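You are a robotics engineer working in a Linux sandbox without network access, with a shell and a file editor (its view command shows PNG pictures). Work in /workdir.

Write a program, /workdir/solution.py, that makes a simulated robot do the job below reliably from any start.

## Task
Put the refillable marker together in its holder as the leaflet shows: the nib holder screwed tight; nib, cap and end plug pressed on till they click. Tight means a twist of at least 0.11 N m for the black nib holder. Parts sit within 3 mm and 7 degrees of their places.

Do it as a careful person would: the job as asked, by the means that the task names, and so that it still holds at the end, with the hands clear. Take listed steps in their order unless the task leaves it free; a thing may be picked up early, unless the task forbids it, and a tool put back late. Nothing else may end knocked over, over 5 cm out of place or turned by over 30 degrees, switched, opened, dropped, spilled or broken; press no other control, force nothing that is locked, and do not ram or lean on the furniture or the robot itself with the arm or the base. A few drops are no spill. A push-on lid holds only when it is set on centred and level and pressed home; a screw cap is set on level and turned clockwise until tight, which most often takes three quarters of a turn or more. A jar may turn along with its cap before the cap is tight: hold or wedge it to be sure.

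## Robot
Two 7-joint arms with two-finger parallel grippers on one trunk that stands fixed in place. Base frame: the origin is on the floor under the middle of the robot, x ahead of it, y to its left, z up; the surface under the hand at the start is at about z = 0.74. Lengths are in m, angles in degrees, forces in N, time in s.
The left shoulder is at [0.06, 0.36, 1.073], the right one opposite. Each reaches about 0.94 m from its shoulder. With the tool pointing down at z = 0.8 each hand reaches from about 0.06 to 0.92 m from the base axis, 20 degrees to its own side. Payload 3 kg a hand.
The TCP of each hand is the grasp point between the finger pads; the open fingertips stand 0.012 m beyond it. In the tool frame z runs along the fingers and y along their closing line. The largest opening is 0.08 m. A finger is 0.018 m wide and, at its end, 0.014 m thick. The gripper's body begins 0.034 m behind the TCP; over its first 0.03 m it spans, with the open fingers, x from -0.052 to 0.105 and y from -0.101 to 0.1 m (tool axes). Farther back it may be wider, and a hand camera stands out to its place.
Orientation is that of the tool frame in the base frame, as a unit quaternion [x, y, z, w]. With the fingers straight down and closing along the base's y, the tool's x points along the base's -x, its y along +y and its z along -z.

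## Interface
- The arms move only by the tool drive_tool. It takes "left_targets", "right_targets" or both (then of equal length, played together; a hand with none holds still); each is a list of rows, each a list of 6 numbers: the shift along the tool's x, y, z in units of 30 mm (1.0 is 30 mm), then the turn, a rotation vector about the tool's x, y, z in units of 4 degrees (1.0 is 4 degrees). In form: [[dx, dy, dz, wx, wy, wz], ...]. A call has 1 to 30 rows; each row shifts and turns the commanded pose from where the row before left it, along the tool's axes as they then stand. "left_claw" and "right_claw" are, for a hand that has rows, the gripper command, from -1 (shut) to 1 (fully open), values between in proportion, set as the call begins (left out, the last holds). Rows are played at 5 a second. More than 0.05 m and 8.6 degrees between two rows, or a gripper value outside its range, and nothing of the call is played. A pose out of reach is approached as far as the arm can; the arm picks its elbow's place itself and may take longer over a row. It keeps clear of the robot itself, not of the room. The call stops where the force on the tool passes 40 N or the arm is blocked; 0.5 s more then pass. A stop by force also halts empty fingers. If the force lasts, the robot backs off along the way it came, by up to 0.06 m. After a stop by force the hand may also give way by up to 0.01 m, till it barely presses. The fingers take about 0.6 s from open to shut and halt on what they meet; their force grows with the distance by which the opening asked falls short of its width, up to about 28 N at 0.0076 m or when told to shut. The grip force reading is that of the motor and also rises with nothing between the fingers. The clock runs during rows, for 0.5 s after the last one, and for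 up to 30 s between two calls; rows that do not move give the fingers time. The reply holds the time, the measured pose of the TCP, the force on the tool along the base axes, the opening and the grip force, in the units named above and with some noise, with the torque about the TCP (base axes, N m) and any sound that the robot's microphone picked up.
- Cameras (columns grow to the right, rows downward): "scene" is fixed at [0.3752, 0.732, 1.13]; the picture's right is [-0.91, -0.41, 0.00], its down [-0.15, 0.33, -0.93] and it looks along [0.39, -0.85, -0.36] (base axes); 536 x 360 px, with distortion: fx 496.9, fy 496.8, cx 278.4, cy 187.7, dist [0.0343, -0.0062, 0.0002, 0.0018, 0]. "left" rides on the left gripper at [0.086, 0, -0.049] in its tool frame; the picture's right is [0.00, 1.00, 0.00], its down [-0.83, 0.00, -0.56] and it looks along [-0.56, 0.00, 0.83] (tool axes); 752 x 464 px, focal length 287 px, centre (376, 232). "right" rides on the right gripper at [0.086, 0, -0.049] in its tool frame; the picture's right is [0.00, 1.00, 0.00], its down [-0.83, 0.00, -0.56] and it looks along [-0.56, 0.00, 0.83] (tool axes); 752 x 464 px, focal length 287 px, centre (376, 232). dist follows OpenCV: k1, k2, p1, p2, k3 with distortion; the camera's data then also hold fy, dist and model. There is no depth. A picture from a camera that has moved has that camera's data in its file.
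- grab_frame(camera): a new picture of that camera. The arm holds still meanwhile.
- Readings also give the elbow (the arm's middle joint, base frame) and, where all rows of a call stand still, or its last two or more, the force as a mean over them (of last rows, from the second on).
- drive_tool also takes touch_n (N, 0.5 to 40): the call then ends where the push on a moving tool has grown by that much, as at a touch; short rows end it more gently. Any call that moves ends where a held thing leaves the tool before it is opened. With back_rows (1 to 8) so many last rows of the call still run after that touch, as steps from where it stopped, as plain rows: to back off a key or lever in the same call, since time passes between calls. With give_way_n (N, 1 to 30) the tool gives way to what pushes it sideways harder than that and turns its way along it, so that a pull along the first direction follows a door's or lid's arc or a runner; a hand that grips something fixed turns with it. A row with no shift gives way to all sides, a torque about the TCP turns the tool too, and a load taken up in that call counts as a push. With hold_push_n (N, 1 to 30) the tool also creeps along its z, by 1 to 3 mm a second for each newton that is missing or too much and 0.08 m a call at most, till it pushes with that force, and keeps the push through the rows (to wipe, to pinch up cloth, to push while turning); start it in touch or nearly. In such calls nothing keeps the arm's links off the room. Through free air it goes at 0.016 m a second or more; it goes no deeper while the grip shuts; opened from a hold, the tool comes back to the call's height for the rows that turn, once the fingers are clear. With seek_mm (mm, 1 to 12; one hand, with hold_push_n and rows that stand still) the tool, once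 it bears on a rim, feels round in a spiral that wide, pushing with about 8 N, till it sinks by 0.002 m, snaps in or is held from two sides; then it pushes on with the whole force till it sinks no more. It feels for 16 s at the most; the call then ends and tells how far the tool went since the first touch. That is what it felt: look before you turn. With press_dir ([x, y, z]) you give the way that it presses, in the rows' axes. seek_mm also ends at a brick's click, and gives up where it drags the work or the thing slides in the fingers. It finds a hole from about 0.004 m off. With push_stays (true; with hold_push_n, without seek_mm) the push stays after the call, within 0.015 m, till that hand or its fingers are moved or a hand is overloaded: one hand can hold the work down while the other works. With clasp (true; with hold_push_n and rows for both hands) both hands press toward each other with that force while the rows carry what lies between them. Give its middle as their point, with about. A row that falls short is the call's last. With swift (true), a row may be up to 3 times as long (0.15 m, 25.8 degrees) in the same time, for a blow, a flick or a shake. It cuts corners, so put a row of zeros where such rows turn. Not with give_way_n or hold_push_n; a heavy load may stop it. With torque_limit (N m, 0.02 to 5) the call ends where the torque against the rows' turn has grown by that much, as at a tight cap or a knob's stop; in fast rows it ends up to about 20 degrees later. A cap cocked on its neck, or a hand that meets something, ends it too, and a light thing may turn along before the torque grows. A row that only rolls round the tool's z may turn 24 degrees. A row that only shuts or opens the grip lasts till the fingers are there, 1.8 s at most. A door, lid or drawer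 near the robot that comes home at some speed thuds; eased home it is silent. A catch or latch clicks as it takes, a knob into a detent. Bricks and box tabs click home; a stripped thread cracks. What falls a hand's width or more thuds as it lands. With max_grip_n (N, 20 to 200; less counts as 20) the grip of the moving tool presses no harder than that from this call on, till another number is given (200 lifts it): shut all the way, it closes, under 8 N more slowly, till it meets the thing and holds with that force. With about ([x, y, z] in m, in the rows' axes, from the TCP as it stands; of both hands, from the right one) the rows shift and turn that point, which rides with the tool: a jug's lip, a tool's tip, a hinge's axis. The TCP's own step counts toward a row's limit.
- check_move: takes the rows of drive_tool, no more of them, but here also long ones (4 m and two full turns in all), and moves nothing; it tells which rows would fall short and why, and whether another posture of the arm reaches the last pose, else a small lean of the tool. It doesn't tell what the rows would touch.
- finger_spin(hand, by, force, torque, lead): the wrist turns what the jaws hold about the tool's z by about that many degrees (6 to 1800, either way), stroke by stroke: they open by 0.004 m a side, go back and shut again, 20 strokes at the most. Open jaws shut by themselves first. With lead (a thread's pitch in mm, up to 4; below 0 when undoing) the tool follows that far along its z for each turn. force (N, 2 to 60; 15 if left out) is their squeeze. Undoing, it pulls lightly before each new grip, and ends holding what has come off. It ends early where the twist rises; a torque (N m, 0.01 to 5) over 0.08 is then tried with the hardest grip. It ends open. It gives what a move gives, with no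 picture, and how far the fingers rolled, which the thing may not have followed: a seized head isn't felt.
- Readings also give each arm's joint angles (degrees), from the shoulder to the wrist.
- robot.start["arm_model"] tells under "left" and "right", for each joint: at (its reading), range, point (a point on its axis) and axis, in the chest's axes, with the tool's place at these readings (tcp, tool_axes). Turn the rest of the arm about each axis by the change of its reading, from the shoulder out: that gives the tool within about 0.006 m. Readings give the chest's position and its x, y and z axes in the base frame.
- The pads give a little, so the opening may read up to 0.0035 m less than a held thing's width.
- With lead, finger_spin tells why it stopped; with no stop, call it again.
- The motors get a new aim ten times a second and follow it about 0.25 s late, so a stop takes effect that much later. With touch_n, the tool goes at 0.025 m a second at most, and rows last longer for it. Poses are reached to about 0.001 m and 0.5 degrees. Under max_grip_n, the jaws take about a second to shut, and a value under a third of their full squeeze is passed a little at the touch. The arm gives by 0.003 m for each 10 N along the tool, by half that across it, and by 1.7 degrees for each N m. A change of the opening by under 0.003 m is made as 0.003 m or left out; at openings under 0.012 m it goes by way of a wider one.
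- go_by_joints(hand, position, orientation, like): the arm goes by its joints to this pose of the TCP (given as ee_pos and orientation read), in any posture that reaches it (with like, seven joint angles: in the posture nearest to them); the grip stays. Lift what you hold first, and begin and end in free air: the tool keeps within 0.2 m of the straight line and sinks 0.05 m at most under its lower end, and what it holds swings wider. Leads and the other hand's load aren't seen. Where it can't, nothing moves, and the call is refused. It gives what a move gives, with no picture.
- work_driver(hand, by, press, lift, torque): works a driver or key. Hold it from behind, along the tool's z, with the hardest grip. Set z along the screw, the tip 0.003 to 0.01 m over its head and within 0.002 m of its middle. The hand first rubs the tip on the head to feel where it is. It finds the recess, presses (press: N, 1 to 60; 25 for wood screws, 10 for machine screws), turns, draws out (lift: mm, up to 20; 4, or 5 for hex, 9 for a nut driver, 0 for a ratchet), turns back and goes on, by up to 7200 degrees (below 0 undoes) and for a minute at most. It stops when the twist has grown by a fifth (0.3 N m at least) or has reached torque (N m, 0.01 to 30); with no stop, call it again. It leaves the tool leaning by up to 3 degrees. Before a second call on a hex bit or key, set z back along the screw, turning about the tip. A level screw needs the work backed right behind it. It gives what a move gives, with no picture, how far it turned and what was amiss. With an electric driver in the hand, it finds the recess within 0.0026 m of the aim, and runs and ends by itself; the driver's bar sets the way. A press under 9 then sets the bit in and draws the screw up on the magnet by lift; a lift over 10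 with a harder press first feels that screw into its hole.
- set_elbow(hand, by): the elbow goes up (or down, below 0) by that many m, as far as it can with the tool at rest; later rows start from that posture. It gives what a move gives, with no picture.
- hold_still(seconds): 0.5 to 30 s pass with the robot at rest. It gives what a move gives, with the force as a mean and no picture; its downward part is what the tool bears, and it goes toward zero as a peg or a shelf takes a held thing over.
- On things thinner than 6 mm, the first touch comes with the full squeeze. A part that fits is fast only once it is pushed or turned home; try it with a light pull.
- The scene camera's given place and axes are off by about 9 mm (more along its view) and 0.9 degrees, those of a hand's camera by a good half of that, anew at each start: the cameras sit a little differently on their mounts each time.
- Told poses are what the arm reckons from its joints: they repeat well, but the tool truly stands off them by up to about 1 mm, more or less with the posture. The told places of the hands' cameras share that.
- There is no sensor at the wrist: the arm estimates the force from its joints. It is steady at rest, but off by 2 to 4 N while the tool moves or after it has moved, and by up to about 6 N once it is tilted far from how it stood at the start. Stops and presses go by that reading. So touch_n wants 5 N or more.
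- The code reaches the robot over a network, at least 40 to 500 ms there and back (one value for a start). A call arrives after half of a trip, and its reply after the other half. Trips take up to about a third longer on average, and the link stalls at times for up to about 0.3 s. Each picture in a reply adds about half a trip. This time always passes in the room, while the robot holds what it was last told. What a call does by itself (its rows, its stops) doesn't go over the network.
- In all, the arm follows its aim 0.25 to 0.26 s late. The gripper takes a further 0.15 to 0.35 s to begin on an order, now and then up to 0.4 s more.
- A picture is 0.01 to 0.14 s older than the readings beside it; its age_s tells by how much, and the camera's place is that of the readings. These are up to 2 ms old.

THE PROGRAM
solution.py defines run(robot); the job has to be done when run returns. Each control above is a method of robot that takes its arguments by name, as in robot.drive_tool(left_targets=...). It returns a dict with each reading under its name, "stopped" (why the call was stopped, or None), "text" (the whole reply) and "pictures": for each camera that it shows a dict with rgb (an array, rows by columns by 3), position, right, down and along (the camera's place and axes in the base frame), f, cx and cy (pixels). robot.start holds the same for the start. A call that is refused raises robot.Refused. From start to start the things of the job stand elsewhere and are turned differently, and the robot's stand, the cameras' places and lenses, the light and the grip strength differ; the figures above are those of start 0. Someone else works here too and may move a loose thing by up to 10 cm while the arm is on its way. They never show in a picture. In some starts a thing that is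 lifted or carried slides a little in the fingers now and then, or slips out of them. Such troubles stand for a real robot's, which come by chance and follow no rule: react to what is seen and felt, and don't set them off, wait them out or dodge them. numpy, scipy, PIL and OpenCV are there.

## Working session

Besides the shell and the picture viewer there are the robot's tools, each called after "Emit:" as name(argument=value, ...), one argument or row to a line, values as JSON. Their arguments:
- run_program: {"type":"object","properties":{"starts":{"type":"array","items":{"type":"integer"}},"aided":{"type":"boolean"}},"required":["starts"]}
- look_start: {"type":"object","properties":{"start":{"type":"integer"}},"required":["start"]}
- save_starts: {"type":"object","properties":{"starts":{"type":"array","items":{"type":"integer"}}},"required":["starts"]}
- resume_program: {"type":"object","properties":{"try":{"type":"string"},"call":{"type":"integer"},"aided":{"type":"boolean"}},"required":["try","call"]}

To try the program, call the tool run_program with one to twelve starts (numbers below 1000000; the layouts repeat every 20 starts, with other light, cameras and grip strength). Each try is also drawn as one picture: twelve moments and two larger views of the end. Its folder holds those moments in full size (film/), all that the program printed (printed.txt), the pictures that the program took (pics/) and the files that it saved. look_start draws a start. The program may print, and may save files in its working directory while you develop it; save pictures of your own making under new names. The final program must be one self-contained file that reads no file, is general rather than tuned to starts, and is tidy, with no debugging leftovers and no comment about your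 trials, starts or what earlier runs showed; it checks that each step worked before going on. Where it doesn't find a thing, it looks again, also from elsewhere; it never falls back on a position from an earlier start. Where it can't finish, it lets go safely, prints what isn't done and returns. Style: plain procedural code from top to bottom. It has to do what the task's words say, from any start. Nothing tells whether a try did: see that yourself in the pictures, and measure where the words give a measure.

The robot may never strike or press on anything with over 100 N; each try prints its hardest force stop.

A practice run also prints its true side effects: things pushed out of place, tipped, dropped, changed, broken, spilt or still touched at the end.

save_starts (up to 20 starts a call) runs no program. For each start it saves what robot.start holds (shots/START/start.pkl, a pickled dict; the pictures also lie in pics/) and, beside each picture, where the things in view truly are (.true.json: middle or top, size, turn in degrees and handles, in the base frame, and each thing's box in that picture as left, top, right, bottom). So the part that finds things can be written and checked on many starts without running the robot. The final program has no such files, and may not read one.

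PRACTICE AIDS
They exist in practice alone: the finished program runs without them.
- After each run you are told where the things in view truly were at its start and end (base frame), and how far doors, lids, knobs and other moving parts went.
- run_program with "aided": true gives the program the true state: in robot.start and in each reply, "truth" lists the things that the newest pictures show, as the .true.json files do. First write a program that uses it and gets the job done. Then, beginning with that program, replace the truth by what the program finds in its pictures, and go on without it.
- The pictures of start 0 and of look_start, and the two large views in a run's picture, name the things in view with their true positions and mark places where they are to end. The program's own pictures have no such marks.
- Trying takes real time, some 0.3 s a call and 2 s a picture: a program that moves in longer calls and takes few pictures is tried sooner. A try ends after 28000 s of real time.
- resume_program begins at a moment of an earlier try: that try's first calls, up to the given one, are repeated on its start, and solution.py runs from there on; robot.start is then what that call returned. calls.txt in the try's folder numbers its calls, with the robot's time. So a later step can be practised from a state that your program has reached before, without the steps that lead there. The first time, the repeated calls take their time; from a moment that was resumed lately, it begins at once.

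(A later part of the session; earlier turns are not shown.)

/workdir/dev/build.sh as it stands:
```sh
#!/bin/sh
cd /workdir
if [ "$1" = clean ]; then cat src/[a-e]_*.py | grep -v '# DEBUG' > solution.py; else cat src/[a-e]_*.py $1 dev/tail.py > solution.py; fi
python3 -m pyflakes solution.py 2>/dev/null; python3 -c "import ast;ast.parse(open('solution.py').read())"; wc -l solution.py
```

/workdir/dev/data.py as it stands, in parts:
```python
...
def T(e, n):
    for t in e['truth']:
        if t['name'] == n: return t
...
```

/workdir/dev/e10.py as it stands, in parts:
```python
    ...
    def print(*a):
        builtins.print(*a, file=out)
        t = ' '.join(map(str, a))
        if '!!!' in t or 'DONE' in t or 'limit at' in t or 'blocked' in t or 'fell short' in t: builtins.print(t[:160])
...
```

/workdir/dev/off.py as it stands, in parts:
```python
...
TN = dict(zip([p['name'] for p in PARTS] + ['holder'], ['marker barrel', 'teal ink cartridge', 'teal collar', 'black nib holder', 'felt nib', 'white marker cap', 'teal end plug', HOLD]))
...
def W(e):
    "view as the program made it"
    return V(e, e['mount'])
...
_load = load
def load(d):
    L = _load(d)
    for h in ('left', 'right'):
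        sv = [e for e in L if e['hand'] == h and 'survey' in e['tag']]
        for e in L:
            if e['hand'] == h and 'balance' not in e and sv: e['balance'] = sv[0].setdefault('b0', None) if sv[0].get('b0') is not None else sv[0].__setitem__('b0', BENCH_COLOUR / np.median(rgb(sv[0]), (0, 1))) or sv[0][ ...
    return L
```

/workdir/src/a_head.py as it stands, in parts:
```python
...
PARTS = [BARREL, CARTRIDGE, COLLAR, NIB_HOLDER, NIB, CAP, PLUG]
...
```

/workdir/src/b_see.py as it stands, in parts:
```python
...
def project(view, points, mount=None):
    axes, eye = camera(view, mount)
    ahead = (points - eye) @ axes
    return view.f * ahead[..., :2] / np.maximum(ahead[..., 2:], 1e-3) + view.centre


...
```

```bash
cd /workdir; dev/build.sh clean; cp solution.py dev/clean_v2.py; cat dev/tail.py; cat dev/off.py; cat dev/x20.py; cat dev/x21.py
```

```text
911 solution.py


# ---- debug tail
import pickle, time, traceback, functools
_LOG, _OUT, _STACK, _T = [], [], [], {}
def _say(*a): _OUT.append('  ' * len(_STACK) + ' '.join(str(x) for x in a))
def _fmt(x):
    if isinstance(x, dict): return x.get('name', '?')
    if isinstance(x, SimpleNamespace): return getattr(x, 'name', 'v')[0]
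    if isinstance(x, np.ndarray) and x.shape == (6,): return '%s %s' % ((x[:3] * 1000).round(1).tolist(), np.degrees(x[3:]).round(1).tolist())
    if isinstance(x, np.ndarray) and x.ndim == 1: return str((x * 1000).round(1).tolist())
    if isinstance(x, (float, np.floating)): return '%.4f' % x
    if isinstance(x, tuple): return '(' + ', '.join(_fmt(y) for y in x) + ')'
    if isinstance(x, (list, np.ndarray)): return '..'
    return str(x)
def _wrap(name):
    f = globals()[name]
    @functools.wraps(f)
    def g(*a, **k):
        _say('>', name, *[_fmt(x) for x in a]); _STACK.append(name); _T[name] = _T.get(name, 0) + 1
        try: r = f(*a, **k)
        finally: _STACK.pop()
        if name == 'check_grip' and a[0].held is not None:
            h = a[0]; sl = -(h.axes @ h.held[1])[2] - h.part['grip'] - 0.009 * np.sin(h.lean)
            if abs(sl) > 0.0025: _T.setdefault('slid', {})[h.part['name']] = round(1000 * float(sl))
        if r is not None or name in ('spot', 'standing_proud', 'locate_along'):
            v = a[0] if hasattr(a[0], 'image') else getattr(a[0], 'view', None) if isinstance(a[0], SimpleNamespace) else None
            extra = ''
            if name == 'spot': extra = sorted([(float(x), float(y)) for x, y, _ in getattr(v, 'merits', [])], key=lambda m: -m[0] * m[1])[:2]; v.merits = []
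            if name == 'locate_along': extra = [(float(x), y) for x, y in v.fits[:1] + sorted(v.fits[1:])[::-1][:2]]
            _say('<', name, _fmt(r), extra)
        return r
    globals()[name] = g
for _n in 'calibrate survey fit_part pick_up line_up lower_in screw_tight standing_proud press_with_fingertips put_back let_go leave_in_marker press spot locate_along choose_grip fit_mount check_grip settle'.split() + globals().get('_MORE', []):
    if _n in globals(): _wrap(_n)
_look = look
def look(hand):
    _look(hand); _LOG[-1].update(told=hand.told_mount, mount=hand.mount, level=hand.level, balance=hand.balance, held=hand.held, seen=dict(hand.seen), part=getattr(hand, 'part', {}).get('name'))
class _Proxy:
    def __init__(s, robot): s.r = robot; s.start = robot.start; s.Refused = robot.Refused; s.last = robot.start; s.n = 0; s.prev = {}
    def truth(s, r):
        out = ''
        for t in r.get('truth', []):
            if 'tray' in t['name'] or 'leaflet' in t['name']: continue
            k = (*t['centre'][:2], t['foot_top_z'][0], t['tilt'])
            if 'nib holder' in t['name'] and 'screw_tight' in _STACK: out += ' nhyaw %d' % t['yaw']
            if t['name'] in s.prev and np.abs(np.subtract(k, s.prev[t['name']])).max() > 0.0005: out += ' {%s %d %d %d t%d}' % (t['name'].replace('nib holder', 'NH').split()[-1], *[round(1000 * x) for x in k[:3]], k[3])
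            s.prev[t['name']] = k
        return out
    def drive_tool(s, **k):
        r = s.last = s.r.drive_tool(**k); s.n += 1; h = 'left' if 'left_targets' in k else 'right'
        e = np.round(Rotation.from_matrix(Rotation.from_quat(r[h + '_orientation']).as_matrix() @ DOWN.T).as_euler('xyz', degrees=True), 1)
        _say(s.n, 't%.0f' % r['time_s'], h[0], np.round(np.array(r[h + '_ee_pos']) * 1000, 1).tolist(), e.tolist(), 'F', r[h + '_force'], 'Mz', r[h + '_moment'][2], 'op', r[h + '_opening'], r[h + '_gripper_force'],
             ('STOP ' + r['stopped'].replace('the force on the tool changed by as much as was asked', 'TOUCH')[:90].split(';')[0]) if r['stopped'] else '', r.get('heard') or '', s.truth(r))
        return r
    def grab_frame(s, camera):
        r = s.r.grab_frame(camera=camera); s.n += 1
        P = dict(r['pictures'][camera]); P['png'] = cv2.imencode('.png', P.pop('rgb'))[1]
        _LOG.append(dict(tag='%d:%s' % (s.n, '/'.join(_STACK)), n=s.n, hand=camera, pic=P, truth=r.get('truth', []), last={k: v for k, v in s.last.items() if k not in ('pictures', 'truth', 'arm_model')}))
        _say(s.n, 'picture', s.truth(r))
        return r
    def __getattr__(s, name):
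        def call(**k):
            r = s.last = getattr(s.r, name)(**k); s.n += 1; _say(s.n, name, k, r.get('stopped'), s.truth(r)); return r
        return call
_run = run
def run(robot):
    try: _run(_Proxy(robot))
    except Exception: print(traceback.format_exc()[-600:])
    finally:
        print({k: v for k, v in _T.items() if k in ('pick_up', 'choose_grip', 'lower_in', 'press_with_fingertips', 'fit_mount', 'check_grip', 'slid', 'standing_proud') and v != dict(pick_up=7, choose_grip=7, lower_in=7, fit_mount=2, check_grip=21, standing_proud=16).get(k)})
        open('full.txt', 'w').write('\n'.join(_OUT) + '\n'); pickle.dump(_LOG, open('log.pkl', 'wb'))
import sys, glob, time, pickle, json; sys.path.insert(0, '/workdir/dev')
import data
from data import load, rgb, T, grid, HOLD, CAM_R
for f in sorted(glob.glob('/workdir/src/[a-d]_*.py')): exec(compile(open(f).read(), f, 'exec'))
TN = dict(zip([p['name'] for p in PARTS] + ['holder'], ['marker barrel', 'teal ink cartridge', 'teal collar', 'black nib holder', 'felt nib', 'white marker cap', 'teal end plug', HOLD]))
def V(e, mount=None):
    p = dict(e['pic']); p['rgb'] = rgb(e)
    v = make_view(p, e['told'], e['told'].copy() if mount is None else mount, e.get('balance', np.ones(3)), e['last'][e['hand'] + '_opening']); v.rgb = p['rgb']; return v
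def tpose(e, thing):
    t = T(e, TN[thing['name']])
    return None if t is None else np.r_[t['centre'][:2], t['foot_top_z'][0], 0, 0, np.radians(t['yaw'])]
def ent(L, tag): return [e for e in L if e['tag'] == tag][0]
def draw(view, items, scale=3, crop=None, gamma=0.8):
    im = cv2.resize((255 * (view.rgb / 255.) ** gamma).astype(np.uint8), None, fx=scale, fy=scale, interpolation=cv2.INTER_CUBIC); allp = []
    for shape, fr, *scr in items:
        P, uv, n = contour(view, shape, frame_of(fr) if len(fr) == 6 else fr, *scr); allp.append(uv)
        for u in uv: cv2.circle(im, tuple(int(round(v)) for v in (u + 0.5) * scale - 0.5), 1, (255, 0, 0), -1)
    if crop:
        u = np.vstack(allp); c = ((u.min(0) + u.max(0)) / 2 * scale).astype(int) if len(u) else np.array([376, 232]) * scale
        im = cv2.copyMakeBorder(im, crop[1], crop[1], crop[0], crop[0], 0)
        im = im[c[1] + crop[1] // 2:c[1] + crop[1] // 2 + crop[1], c[0] + crop[0] // 2:c[0] + crop[0] // 2 + crop[0]]
    return im
def W(e):
    "view as the program made it"
    return V(e, e['mount'])
def byn(L, n): return [e for e in L if e['n'] == n][0]

_load = load
def load(d):
    L = _load(d)
    for h in ('left', 'right'):
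        sv = [e for e in L if e['hand'] == h and 'survey' in e['tag']]
        for e in L:
            if e['hand'] == h and 'balance' not in e and sv: e['balance'] = sv[0].setdefault('b0', None) if sv[0].get('b0') is not None else sv[0].__setitem__('b0', BENCH_COLOUR / np.median(rgb(sv[0]), (0, 1))) or sv[0]['b0']
    return L


def run(robot):
    left, right = make_hand(robot, 'left'), make_hand(robot, 'right')
    rng = np.random.default_rng(int(robot.start['pictures']['left']['rgb'].sum()))
    park(left); calibrate(right); park(right); calibrate(left)
    for hand in (left, right):
        survey(hand, [])
        done = []
        for part in PARTS:
            if part['hand'] == hand.name:
                try:
                    pick_up(hand, part, done)
                    top = hand.level + max(height(holder_with(PARTS[:PARTS.index(part)])), 0.113) + 0.025 + part['grip']
                    u = rng.uniform(-0.7, 0.8)
                    move(hand, np.r_[hand.place[:2], top + min(u, 0) * (top - hand.place[2])])
                    if u > 0: move(hand, np.r_[hand.place[:2] + u * (hand.seen['holder'][:2] - hand.place[:2]), top])
                    hand.held = None; at = hand.place.copy(); set_opening(hand, WIDE); robot.hold_still(seconds=3)
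                    _DROPS.append((part['name'], at))
                except NotDone as t: print(t)
                done.append(part)
        park(hand)
    for hand in (left, right):
        for lookout in LOOKOUTS: look_from(hand, lookout, 1.0)
        park(hand)
    seen = {t['name']: t for e in _LOG[-8:] for t in e['truth']}
    N = dict(zip([p['name'] for p in PARTS], ['marker barrel', 'teal ink cartridge', 'teal collar', 'black nib holder', 'felt nib', 'white marker cap', 'teal end plug']))
    print('; '.join('%s h%d ' % (n, 1000 * at[2] - 740) + ('d%d z%d t%d' % (1000 * np.hypot(*(seen[N[n]]['centre'][:2] - at[:2])), 1000 * seen[N[n]]['foot_top_z'][0] - 740, seen[N[n]]['tilt']) if N[n] in seen else 'gone') for n, at in _DROPS))
_DROPS = []


def run(robot):
    left, right = make_hand(robot, 'left'), make_hand(robot, 'right')
    X = np.array([1.0, 0, 0]); M = np.array([0.47, 0, 1.03])
    def goto(h, place, axes):
        r = robot.go_by_joints(hand=h.name, position=place.tolist(), orientation=Rotation.from_matrix(axes).as_quat().tolist(), like=robot.start[h.name + '_joint angles'])
        take_reading(h, r); print(h.name, 'go', r['stopped'], r[h.name + '_joint angles'], (1000 * (h.place - place)).round(1), r[h.name + '_elbow'])
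    for name, alpha, gy, ty, sep, op in (('plug', 180, 90, 0, 0.017, 0.021), ('cap', 90, 90, -90, 0.035, 0.024), ('capflip', 120, -90, -90, 0.035, 0.024), ('nib', 90, 90, -90, 0.023, 0.007)):
        a = np.radians(alpha) / 2
        ga, ta = turn(a * X) @ tool_axes(np.radians(gy), 0), turn(-a * X) @ tool_axes(np.radians(ty), 0)
        try:
            set_opening(right, op); set_opening(left, 0.04)
            goto(right, M, ga); goto(left, M - (sep + 0.08) * ta[:, 2], ta)
            ok = move(left, M - sep * ta[:, 2], ta, step=0.01, touch_n=10)
            print(name, ok, (1000 * (left.place - M + sep * ta[:, 2])).round(1), robot.last['stopped'], robot.last['left_force'], robot.last['right_force'])
            cv2.imwrite(name + '.png', robot.r.grab_frame(camera='scene')['pictures']['scene']['rgb'][..., ::-1])
            move(left, M - (sep + 0.08) * ta[:, 2], ta)
            goto(left, PARKING, DOWN); goto(right, PARKING * right.side, DOWN)
        except robot.Refused as t: print(name, t)
```

Emit:
run_program(
  starts=[400,401,402,403],
)

```text
start 400: the program ran to its end; ended at 598 s after 341 calls; force stops 0; side effects: none; picture: runs/026_start400/film.png
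truly, at the start (base frame, m): steel marker holder middle [0.698, 0.083, 0.764], turned -163.0 degrees; marker barrel middle [0.734, 0.301, 0.797], turned -111.0 degrees; teal ink cartridge middle [0.706, 0.231, 0.799], turned -111.0 degrees; teal collar middle [0.647, 0.294, 0.754], turned -111.0 degrees; black nib holder middle [0.729, -0.082, 0.766], turned -90.0 degrees; felt nib middle [0.649, -0.082, 0.764], turned -90.0 degrees; white marker cap middle [0.729, -0.158, 0.775], turned -90.0 degrees; teal end plug middle [0.649, -0.158, 0.754], turned -90.0 degrees; nib tray middle [0.689, -0.12, 0.75], turned -90.0 degrees; barrel tray middle [0.683, 0.28, 0.753], turned -111.0 degrees
truly, at the end (base frame, m): steel marker holder middle [0.698, 0.083, 0.764], turned -163.0 degrees; marker barrel middle [0.698, 0.083, 0.814], turned -164.0 degrees; teal ink cartridge middle [0.698, 0.084, 0.828], turned -126.0 degrees; teal collar middle [0.697, 0.083, 0.851], turned -146.0 degrees; black nib holder middle [0.698, 0.083, 0.876], turned -74.0 degrees; felt nib middle [0.698, 0.083, 0.9], turned -77.0 degrees; white marker cap middle [0.698, 0.083, 0.901], turned -66.0 degrees; teal end plug middle [0.698, 0.083, 0.933], turned -66.0 degrees; barrel tray middle [0.683, 0.281, 0.753], turned -111.0 degrees; nib tray middle [0.689, -0.12, 0.75], turned -90.0 degrees
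The marker is put together.

start 401: the program ran to its end; ended at 554 s after 326 calls; force stops 0; side effects: none; picture: runs/026_start401/film.png
truly, at the start (base frame, m): steel marker holder middle [0.585, 0.016, 0.764], turned -17.0 degrees; marker barrel middle [0.67, 0.244, 0.797], turned -88.0 degrees; teal ink cartridge middle [0.673, 0.168, 0.799], turned -88.0 degrees; teal collar middle [0.594, 0.203, 0.754], turned -88.0 degrees; black nib holder middle [0.679, -0.132, 0.766], turned -90.0 degrees; felt nib middle [0.599, -0.132, 0.764], turned -90.0 degrees; white marker cap middle [0.679, -0.208, 0.775], turned -90.0 degrees; teal end plug middle [0.599, -0.208, 0.754], turned -90.0 degrees; barrel tray middle [0.632, 0.205, 0.753], turned -88.0 degrees; nib tray middle [0.639, -0.17, 0.75], turned -90.0 degrees
truly, at the end (base frame, m): steel marker holder middle [0.585, 0.016, 0.764], turned -17.0 degrees; marker barrel middle [0.585, 0.016, 0.814], turned -78.0 degrees; teal ink cartridge middle [0.585, 0.016, 0.828], turned -113.0 degrees; teal collar middle [0.585, 0.016, 0.851], turned -114.0 degrees; black nib holder middle [0.585, 0.016, 0.876], turned -73.0 degrees; felt nib middle [0.585, 0.016, 0.9], turned -54.0 degrees; white marker cap middle [0.585, 0.016, 0.901], turned -64.0 degrees; teal end plug middle [0.585, 0.016, 0.933], turned -65.0 degrees; barrel tray middle [0.632, 0.205, 0.753], turned -88.0 degrees; nib tray middle [0.639, -0.171, 0.75], turned -90.0 degrees
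The marker is put together.

start 402: the program ran to its end; ended at 451 s after 339 calls; force stops 0; side effects: none; picture: runs/026_start402/film.png
truly, at the start (base frame, m): steel marker holder middle [0.586, 0.071, 0.764], turned -36.0 degrees; marker barrel middle [0.681, 0.31, 0.797], turned -100.0 degrees; teal ink cartridge middle [0.667, 0.236, 0.799], turned -100.0 degrees; teal collar middle [0.598, 0.287, 0.754], turned -100.0 degrees; black nib holder middle [0.679, -0.082, 0.766], turned -90.0 degrees; felt nib middle [0.599, -0.082, 0.764], turned -90.0 degrees; white marker cap middle [0.679, -0.158, 0.775], turned -90.0 degrees; teal end plug middle [0.599, -0.158, 0.754], turned -90.0 degrees; nib tray middle [0.639, -0.12, 0.75], turned -90.0 degrees; barrel tray middle [0.635, 0.28, 0.753], turned -100.0 degrees; marker leaflet middle [0.893, 0.096, 0.873], turned -92.0 degrees
truly, at the end (base frame, m): steel marker holder middle [0.586, 0.071, 0.764], turned -36.0 degrees; marker barrel middle [0.586, 0.071, 0.814], turned -158.0 degrees; teal ink cartridge middle [0.586, 0.072, 0.828], turned -120.0 degrees; teal collar middle [0.586, 0.071, 0.851], turned -132.0 degrees; black nib holder middle [0.586, 0.071, 0.876], turned -66.0 degrees; felt nib middle [0.586, 0.071, 0.9], turned -50.0 degrees; white marker cap middle [0.586, 0.071, 0.901], turned -60.0 degrees; teal end plug middle [0.586, 0.071, 0.933], turned -61.0 degrees; barrel tray middle [0.635, 0.28, 0.753], turned -100.0 degrees; nib tray middle [0.639, -0.119, 0.75], turned -90.0 degrees
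The marker is put together.

start 403: the program ran to its end; ended at 442 s after 333 calls; force stops 0; side effects: none; picture: runs/026_start403/film.png
truly, at the start (base frame, m): steel marker holder middle [0.649, 0.019, 0.764], turned 89.0 degrees; marker barrel middle [0.686, 0.262, 0.797], turned -104.0 degrees; teal ink cartridge middle [0.667, 0.188, 0.799], turned -104.0 degrees; teal collar middle [0.601, 0.244, 0.754], turned -104.0 degrees; black nib holder middle [0.687, -0.164, 0.766], turned -95.0 degrees; felt nib middle [0.607, -0.156, 0.764], turned -95.0 degrees; white marker cap middle [0.68, -0.24, 0.775], turned -95.0 degrees; teal end plug middle [0.6, -0.232, 0.754], turned -95.0 degrees; nib tray middle [0.643, -0.198, 0.75], turned -95.0 degrees; barrel tray middle [0.638, 0.235, 0.753], turned -104.0 degrees; marker leaflet middle [0.868, 0.139, 0.873], turned -88.0 degrees
truly, at the end (base frame, m): steel marker holder middle [0.649, 0.019, 0.764], turned 89.0 degrees; marker barrel middle [0.649, 0.019, 0.814], turned -152.0 degrees; teal ink cartridge middle [0.649, 0.019, 0.828], turned -128.0 degrees; teal collar middle [0.649, 0.019, 0.851], turned -126.0 degrees; black nib holder middle [0.649, 0.019, 0.876], turned -79.0 degrees; felt nib middle [0.649, 0.019, 0.9], turned -65.0 degrees; white marker cap middle [0.649, 0.019, 0.901], turned -72.0 degrees; teal end plug middle [0.649, 0.019, 0.933], turned -72.0 degrees; barrel tray middle [0.638, 0.235, 0.753], turned -104.0 degrees; nib tray middle [0.644, -0.199, 0.75], turned -95.0 degrees
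The marker is put together.
```

```bash
cd /workdir; cat > dev/fv.py <<'E'
from off import *
ims=[]
for d in sorted(glob.glob('/workdir/runs/024_*')):
    L=_load(d) if False else load(d)
    E=L[-8:]
    for part in PARTS:
        es=[e for e in E if e['hand']==part['hand']]
        ts=[T(e,TN[part['name']]) for e in es]
        t=next((t for t in ts if t),None)
        if t is None: print(d[-3:],part['name'],'gone'); continue
        print(d[-3:],part['name'],t['centre'],t['foot_top_z'],t['tilt'],t['yaw'],[int(x is not None) for x in ts])
        if t['tilt']>15:
            v=W(es[0]); c=project(v,np.array([t['centre']]))[0].astype(int)
            im=cv2.copyMakeBorder(v.rgb,200,200,200,200,0)[c[1]+200-45:c[1]+200+45,c[0]+200-55:c[0]+200+55]
            im=cv2.resize(im,None,fx=2.5,fy=2.5,interpolation=cv2.INTER_CUBIC).copy()
            cv2.putText(im,d[-3:]+' '+part['name']+' %d'%t['tilt'],(3,14),0,0.5,(255,0,0),1); ims.append(im)
while len(ims)%5: ims.append(0*ims[0])
cv2.imwrite('/workdir/m1.png',np.vstack([np.hstack(ims[i:i+5]) for i in range(0,len(ims),5)])[...,::-1])
E
cd dev; python3 fv.py; python3 -c "
import pickle,glob
s=pickle.load(open(sorted(glob.glob('/workdir/shots/*/start.pkl'))[0],'rb'))
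for h in ('left','right'): print([j['range'] for j in s['arm_model'][h]['joints']] if 'joints' in s['arm_model'][h] else s['arm_model'][h])"
```

```text
340 barrel [0.682, 0.228, 0.758] [0.743, 0.774] 95 -163.0 [1, 1, 1, 1]
340 cartridge [0.708, 0.232, 0.799] [0.745, 0.853] 0 -116.0 [1, 1, 1, 1]
340 collar [0.684, 0.148, 0.744] [0.74, 0.748] 0 -108.0 [1, 1, 1, 1]
340 nib holder [0.726, -0.087, 0.756] [0.738, 0.774] 98 156.0 [1, 1, 1, 1]
340 nib [0.649, -0.083, 0.764] [0.747, 0.781] 0 -47.0 [1, 1, 1, 1]
340 cap [0.729, -0.159, 0.775] [0.745, 0.805] 0 -89.0 [1, 1, 1, 1]
340 end plug [0.787, 0.064, 0.748] [0.735, 0.761] 36 -37.0 [1, 1, 1, 1]
342 barrel [0.682, 0.309, 0.797] [0.745, 0.85] 0 -101.0 [1, 1, 1, 1]
342 cartridge [0.655, 0.208, 0.799] [0.745, 0.853] 0 -101.0 [1, 1, 1, 1]
342 collar [0.598, 0.287, 0.754] [0.749, 0.759] 3 -101.0 [1, 1, 1, 1]
342 nib holder [0.679, -0.082, 0.766] [0.745, 0.787] 0 -90.0 [1, 1, 1, 1]
342 nib [0.579, -0.013, 0.746] [0.739, 0.753] 90 153.0 [1, 1, 1, 1]
342 cap [0.651, -0.087, 0.775] [0.745, 0.805] 0 -90.0 [1, 1, 1, 1]
342 end plug [0.545, -0.038, 0.752] [0.737, 0.766] 136 -121.0 [1, 1, 1, 1]
343 barrel [0.617, 0.124, 0.75] [0.735, 0.765] 90 -82.0 [1, 1, 1, 1]
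343 cartridge [0.627, 0.153, 0.769] [0.758, 0.781] 94 -43.0 [1, 1, 1, 1]
343 collar [0.606, 0.222, 0.749] [0.745, 0.753] 0 -104.0 [1, 1, 1, 1]
343 nib holder [0.643, -0.199, 0.766] [0.745, 0.787] 0 -93.0 [1, 1, 1, 1]
343 nib [0.607, -0.157, 0.764] [0.747, 0.781] 0 -141.0 [1, 1, 1, 1]
343 cap [0.679, -0.08, 0.752] [0.735, 0.769] 90 -152.0 [1, 1, 1, 1]
343 end plug [0.442, -0.253, 0.747] [0.74, 0.754] 180 121.0 [1, 1, 1, 1]
345 barrel [0.763, 0.224, 0.797] [0.745, 0.85] 0 -68.0 [1, 1, 1, 1]
345 cartridge [0.79, 0.154, 0.799] [0.745, 0.853] 0 -70.0 [1, 1, 1, 1]
345 collar [0.703, 0.161, 0.754] [0.749, 0.759] 3 -67.0 [1, 1, 1, 1]
345 nib holder [0.778, -0.182, 0.766] [0.745, 0.787] 0 -91.0 [1, 1, 1, 1]
345 nib [0.699, -0.182, 0.764] [0.747, 0.781] 0 -91.0 [1, 1, 1, 1]
345 cap [0.745, -0.254, 0.757] [0.743, 0.771] 90 46.0 [1, 1, 1, 1]
345 end plug [0.653, -0.111, 0.748] [0.733, 0.763] 36 15.0 [1, 1, 1, 1]
347 barrel [0.682, 0.199, 0.797] [0.745, 0.85] 0 -90.0 [1, 1, 1, 1]
347 cartridge [0.679, 0.172, 0.799] [0.745, 0.853] 0 -90.0 [1, 1, 1, 1]
347 collar [0.615, 0.181, 0.749] [0.745, 0.753] 0 -90.0 [1, 1, 1, 1]
347 nib holder [0.678, -0.131, 0.766] [0.745, 0.787] 0 -90.0 [1, 1, 1, 1]
347 nib [0.599, -0.132, 0.764] [0.747, 0.781] 0 -88.0 [1, 1, 1, 1]
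347 cap [0.798, -0.092, 0.752] [0.737, 0.767] 90 -3.0 [1, 1, 1, 1]
347 end plug [0.669, -0.058, 0.769] [0.762, 0.776] 0 -90.0 [1, 1, 1, 1]
349 barrel [0.671, 0.195, 0.797] [0.745, 0.85] 0 -81.0 [1, 1, 1, 1]
349 cartridge [0.625, 0.013, 0.816] [0.762, 0.87] 0 -81.0 [1, 1, 1, 1]
349 collar [0.595, 0.121, 0.749] [0.745, 0.753] 0 -84.0 [1, 1, 1, 1]
349 nib holder [0.68, -0.177, 0.766] [0.745, 0.787] 0 -90.0 [1, 1, 1, 1]
349 nib [0.601, -0.108, 0.757] [0.74, 0.775] 0 -90.0 [1, 1, 1, 1]
349 cap [0.622, -0.184, 0.757] [0.742, 0.772] 90 -162.0 [1, 1, 1, 1]
349 end plug [0.577, -0.236, 0.752] [0.745, 0.759] 180 101.0 [1, 1, 1, 1]
351 barrel [0.728, 0.195, 0.797] [0.745, 0.85] 0 -86.0 [1, 1, 1, 1]
351 cartridge [0.748, 0.048, 0.752] [0.739, 0.766] 97 -17.0 [1, 1, 1, 1]
351 collar [0.653, 0.153, 0.754] [0.748, 0.759] 7 -87.0 [1, 1, 1, 1]
351 nib holder [0.667, -0.076, 0.783] [0.762, 0.804] 0 -90.0 [1, 1, 1, 1]
351 nib [0.646, -0.07, 0.779] [0.762, 0.797] 0 -90.0 [1, 1, 1, 1]
351 cap [0.699, -0.183, 0.775] [0.745, 0.805] 0 -90.0 [1, 1, 1, 1]
351 end plug [0.651, -0.219, 0.752] [0.745, 0.759] 0 -90.0 [1, 1, 1, 1]
354 barrel [0.673, 0.22, 0.797] [0.745, 0.85] 0 -83.0 [1, 1, 1, 1]
354 cartridge [0.682, 0.144, 0.799] [0.745, 0.853] 0 -85.0 [1, 1, 1, 1]
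354 collar [0.618, 0.137, 0.749] [0.745, 0.753] 0 -82.0 [1, 1, 1, 1]
354 nib holder [0.678, -0.182, 0.766] [0.745, 0.787] 0 -90.0 [1, 1, 1, 1]
354 nib [0.673, -0.096, 0.746] [0.737, 0.755] 90 -52.0 [1, 1, 1, 1]
354 cap [0.775, -0.123, 0.752] [0.736, 0.768] 90 -3.0 [1, 1, 1, 1]
354 end plug [0.638, -0.1, 0.747] [0.74, 0.754] 180 108.0 [1, 1, 1, 1]
{'at': [2.34, -11.09, 5.02, 134.21, 1.14, 56.81, 6.62], 'range': [[-164.0, 164.0], [-99.0, 99.0], [-164.0, 164.0], [6.0, 174.0], [-164.0, 164.0], [-33.0, 179.0], [-209.0, 119.0]], 'point': [[0.06, 0.36, 0.0], [0.06, 0.36, 0.0], [-0.0008, 0.3625, 0.3101], [0.0795, 0.352, 0.3259], [0.4435, 0.308, 0.185], [0.4435, 0.308, 0.185], [0.531, 0.2978, 0.078]], 'axis': [[0.0, 0.0, -1.0], [0.0408, 0.9992, 0.0], [0.1923, -0.0078, -0.9813], [0.1264, 0.9918, 0.0168], [-0.8316, 0.0967, 0.5469], [0.1155, 0.9933, 0.0001], [-0.0007, 0.0, 1.0]], 'slides': [False, False, False, False, False, False, False], 'tcp': [0.531, 0.2978, -0.022], 'tool_axes': [[-1.0, 0.0002, -0.0007], [0.0002, 1.0, 0.0], [0.0007, 0.0, -1.0]]}
{'at': [12.37, -11.74, 6.79, 143.77, 1.85, 47.96, 17.62], 'range': [[-164.0, 164.0], [-99.0, 99.0], [-164.0, 164.0], [6.0, 174.0], [-164.0, 164.0], [-33.0, 179.0], [-209.0, 119.0]], 'point': [[0.06, -0.36, 0.0], [0.06, -0.36, 0.0], [-0.0028, -0.3738, 0.3094], [0.0734, -0.3471, 0.3261], [0.3966, -0.2406, 0.1299], [0.3966, -0.2406, 0.1299], [0.4803, -0.2138, 0.0228]], 'axis': [[0.0, 0.0, 1.0], [-0.2143, 0.9768, 0.0], [-0.1988, -0.0436, 0.9791], [-0.3259, 0.9451, -0.0241], [0.7067, 0.2266, -0.6703], [-0.3055, 0.9522, -0.0002], [-0.0007, -0.0004, -1.0]], 'slides': [False, False, False, False, False, False, False], 'tcp': [0.4802, -0.2138, -0.0772], 'tool_axes': [[-1.0, -0.0028, 0.0007], [-0.0028, 1.0, -0.0004], [-0.0007, -0.0004, -1.0]]}
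```

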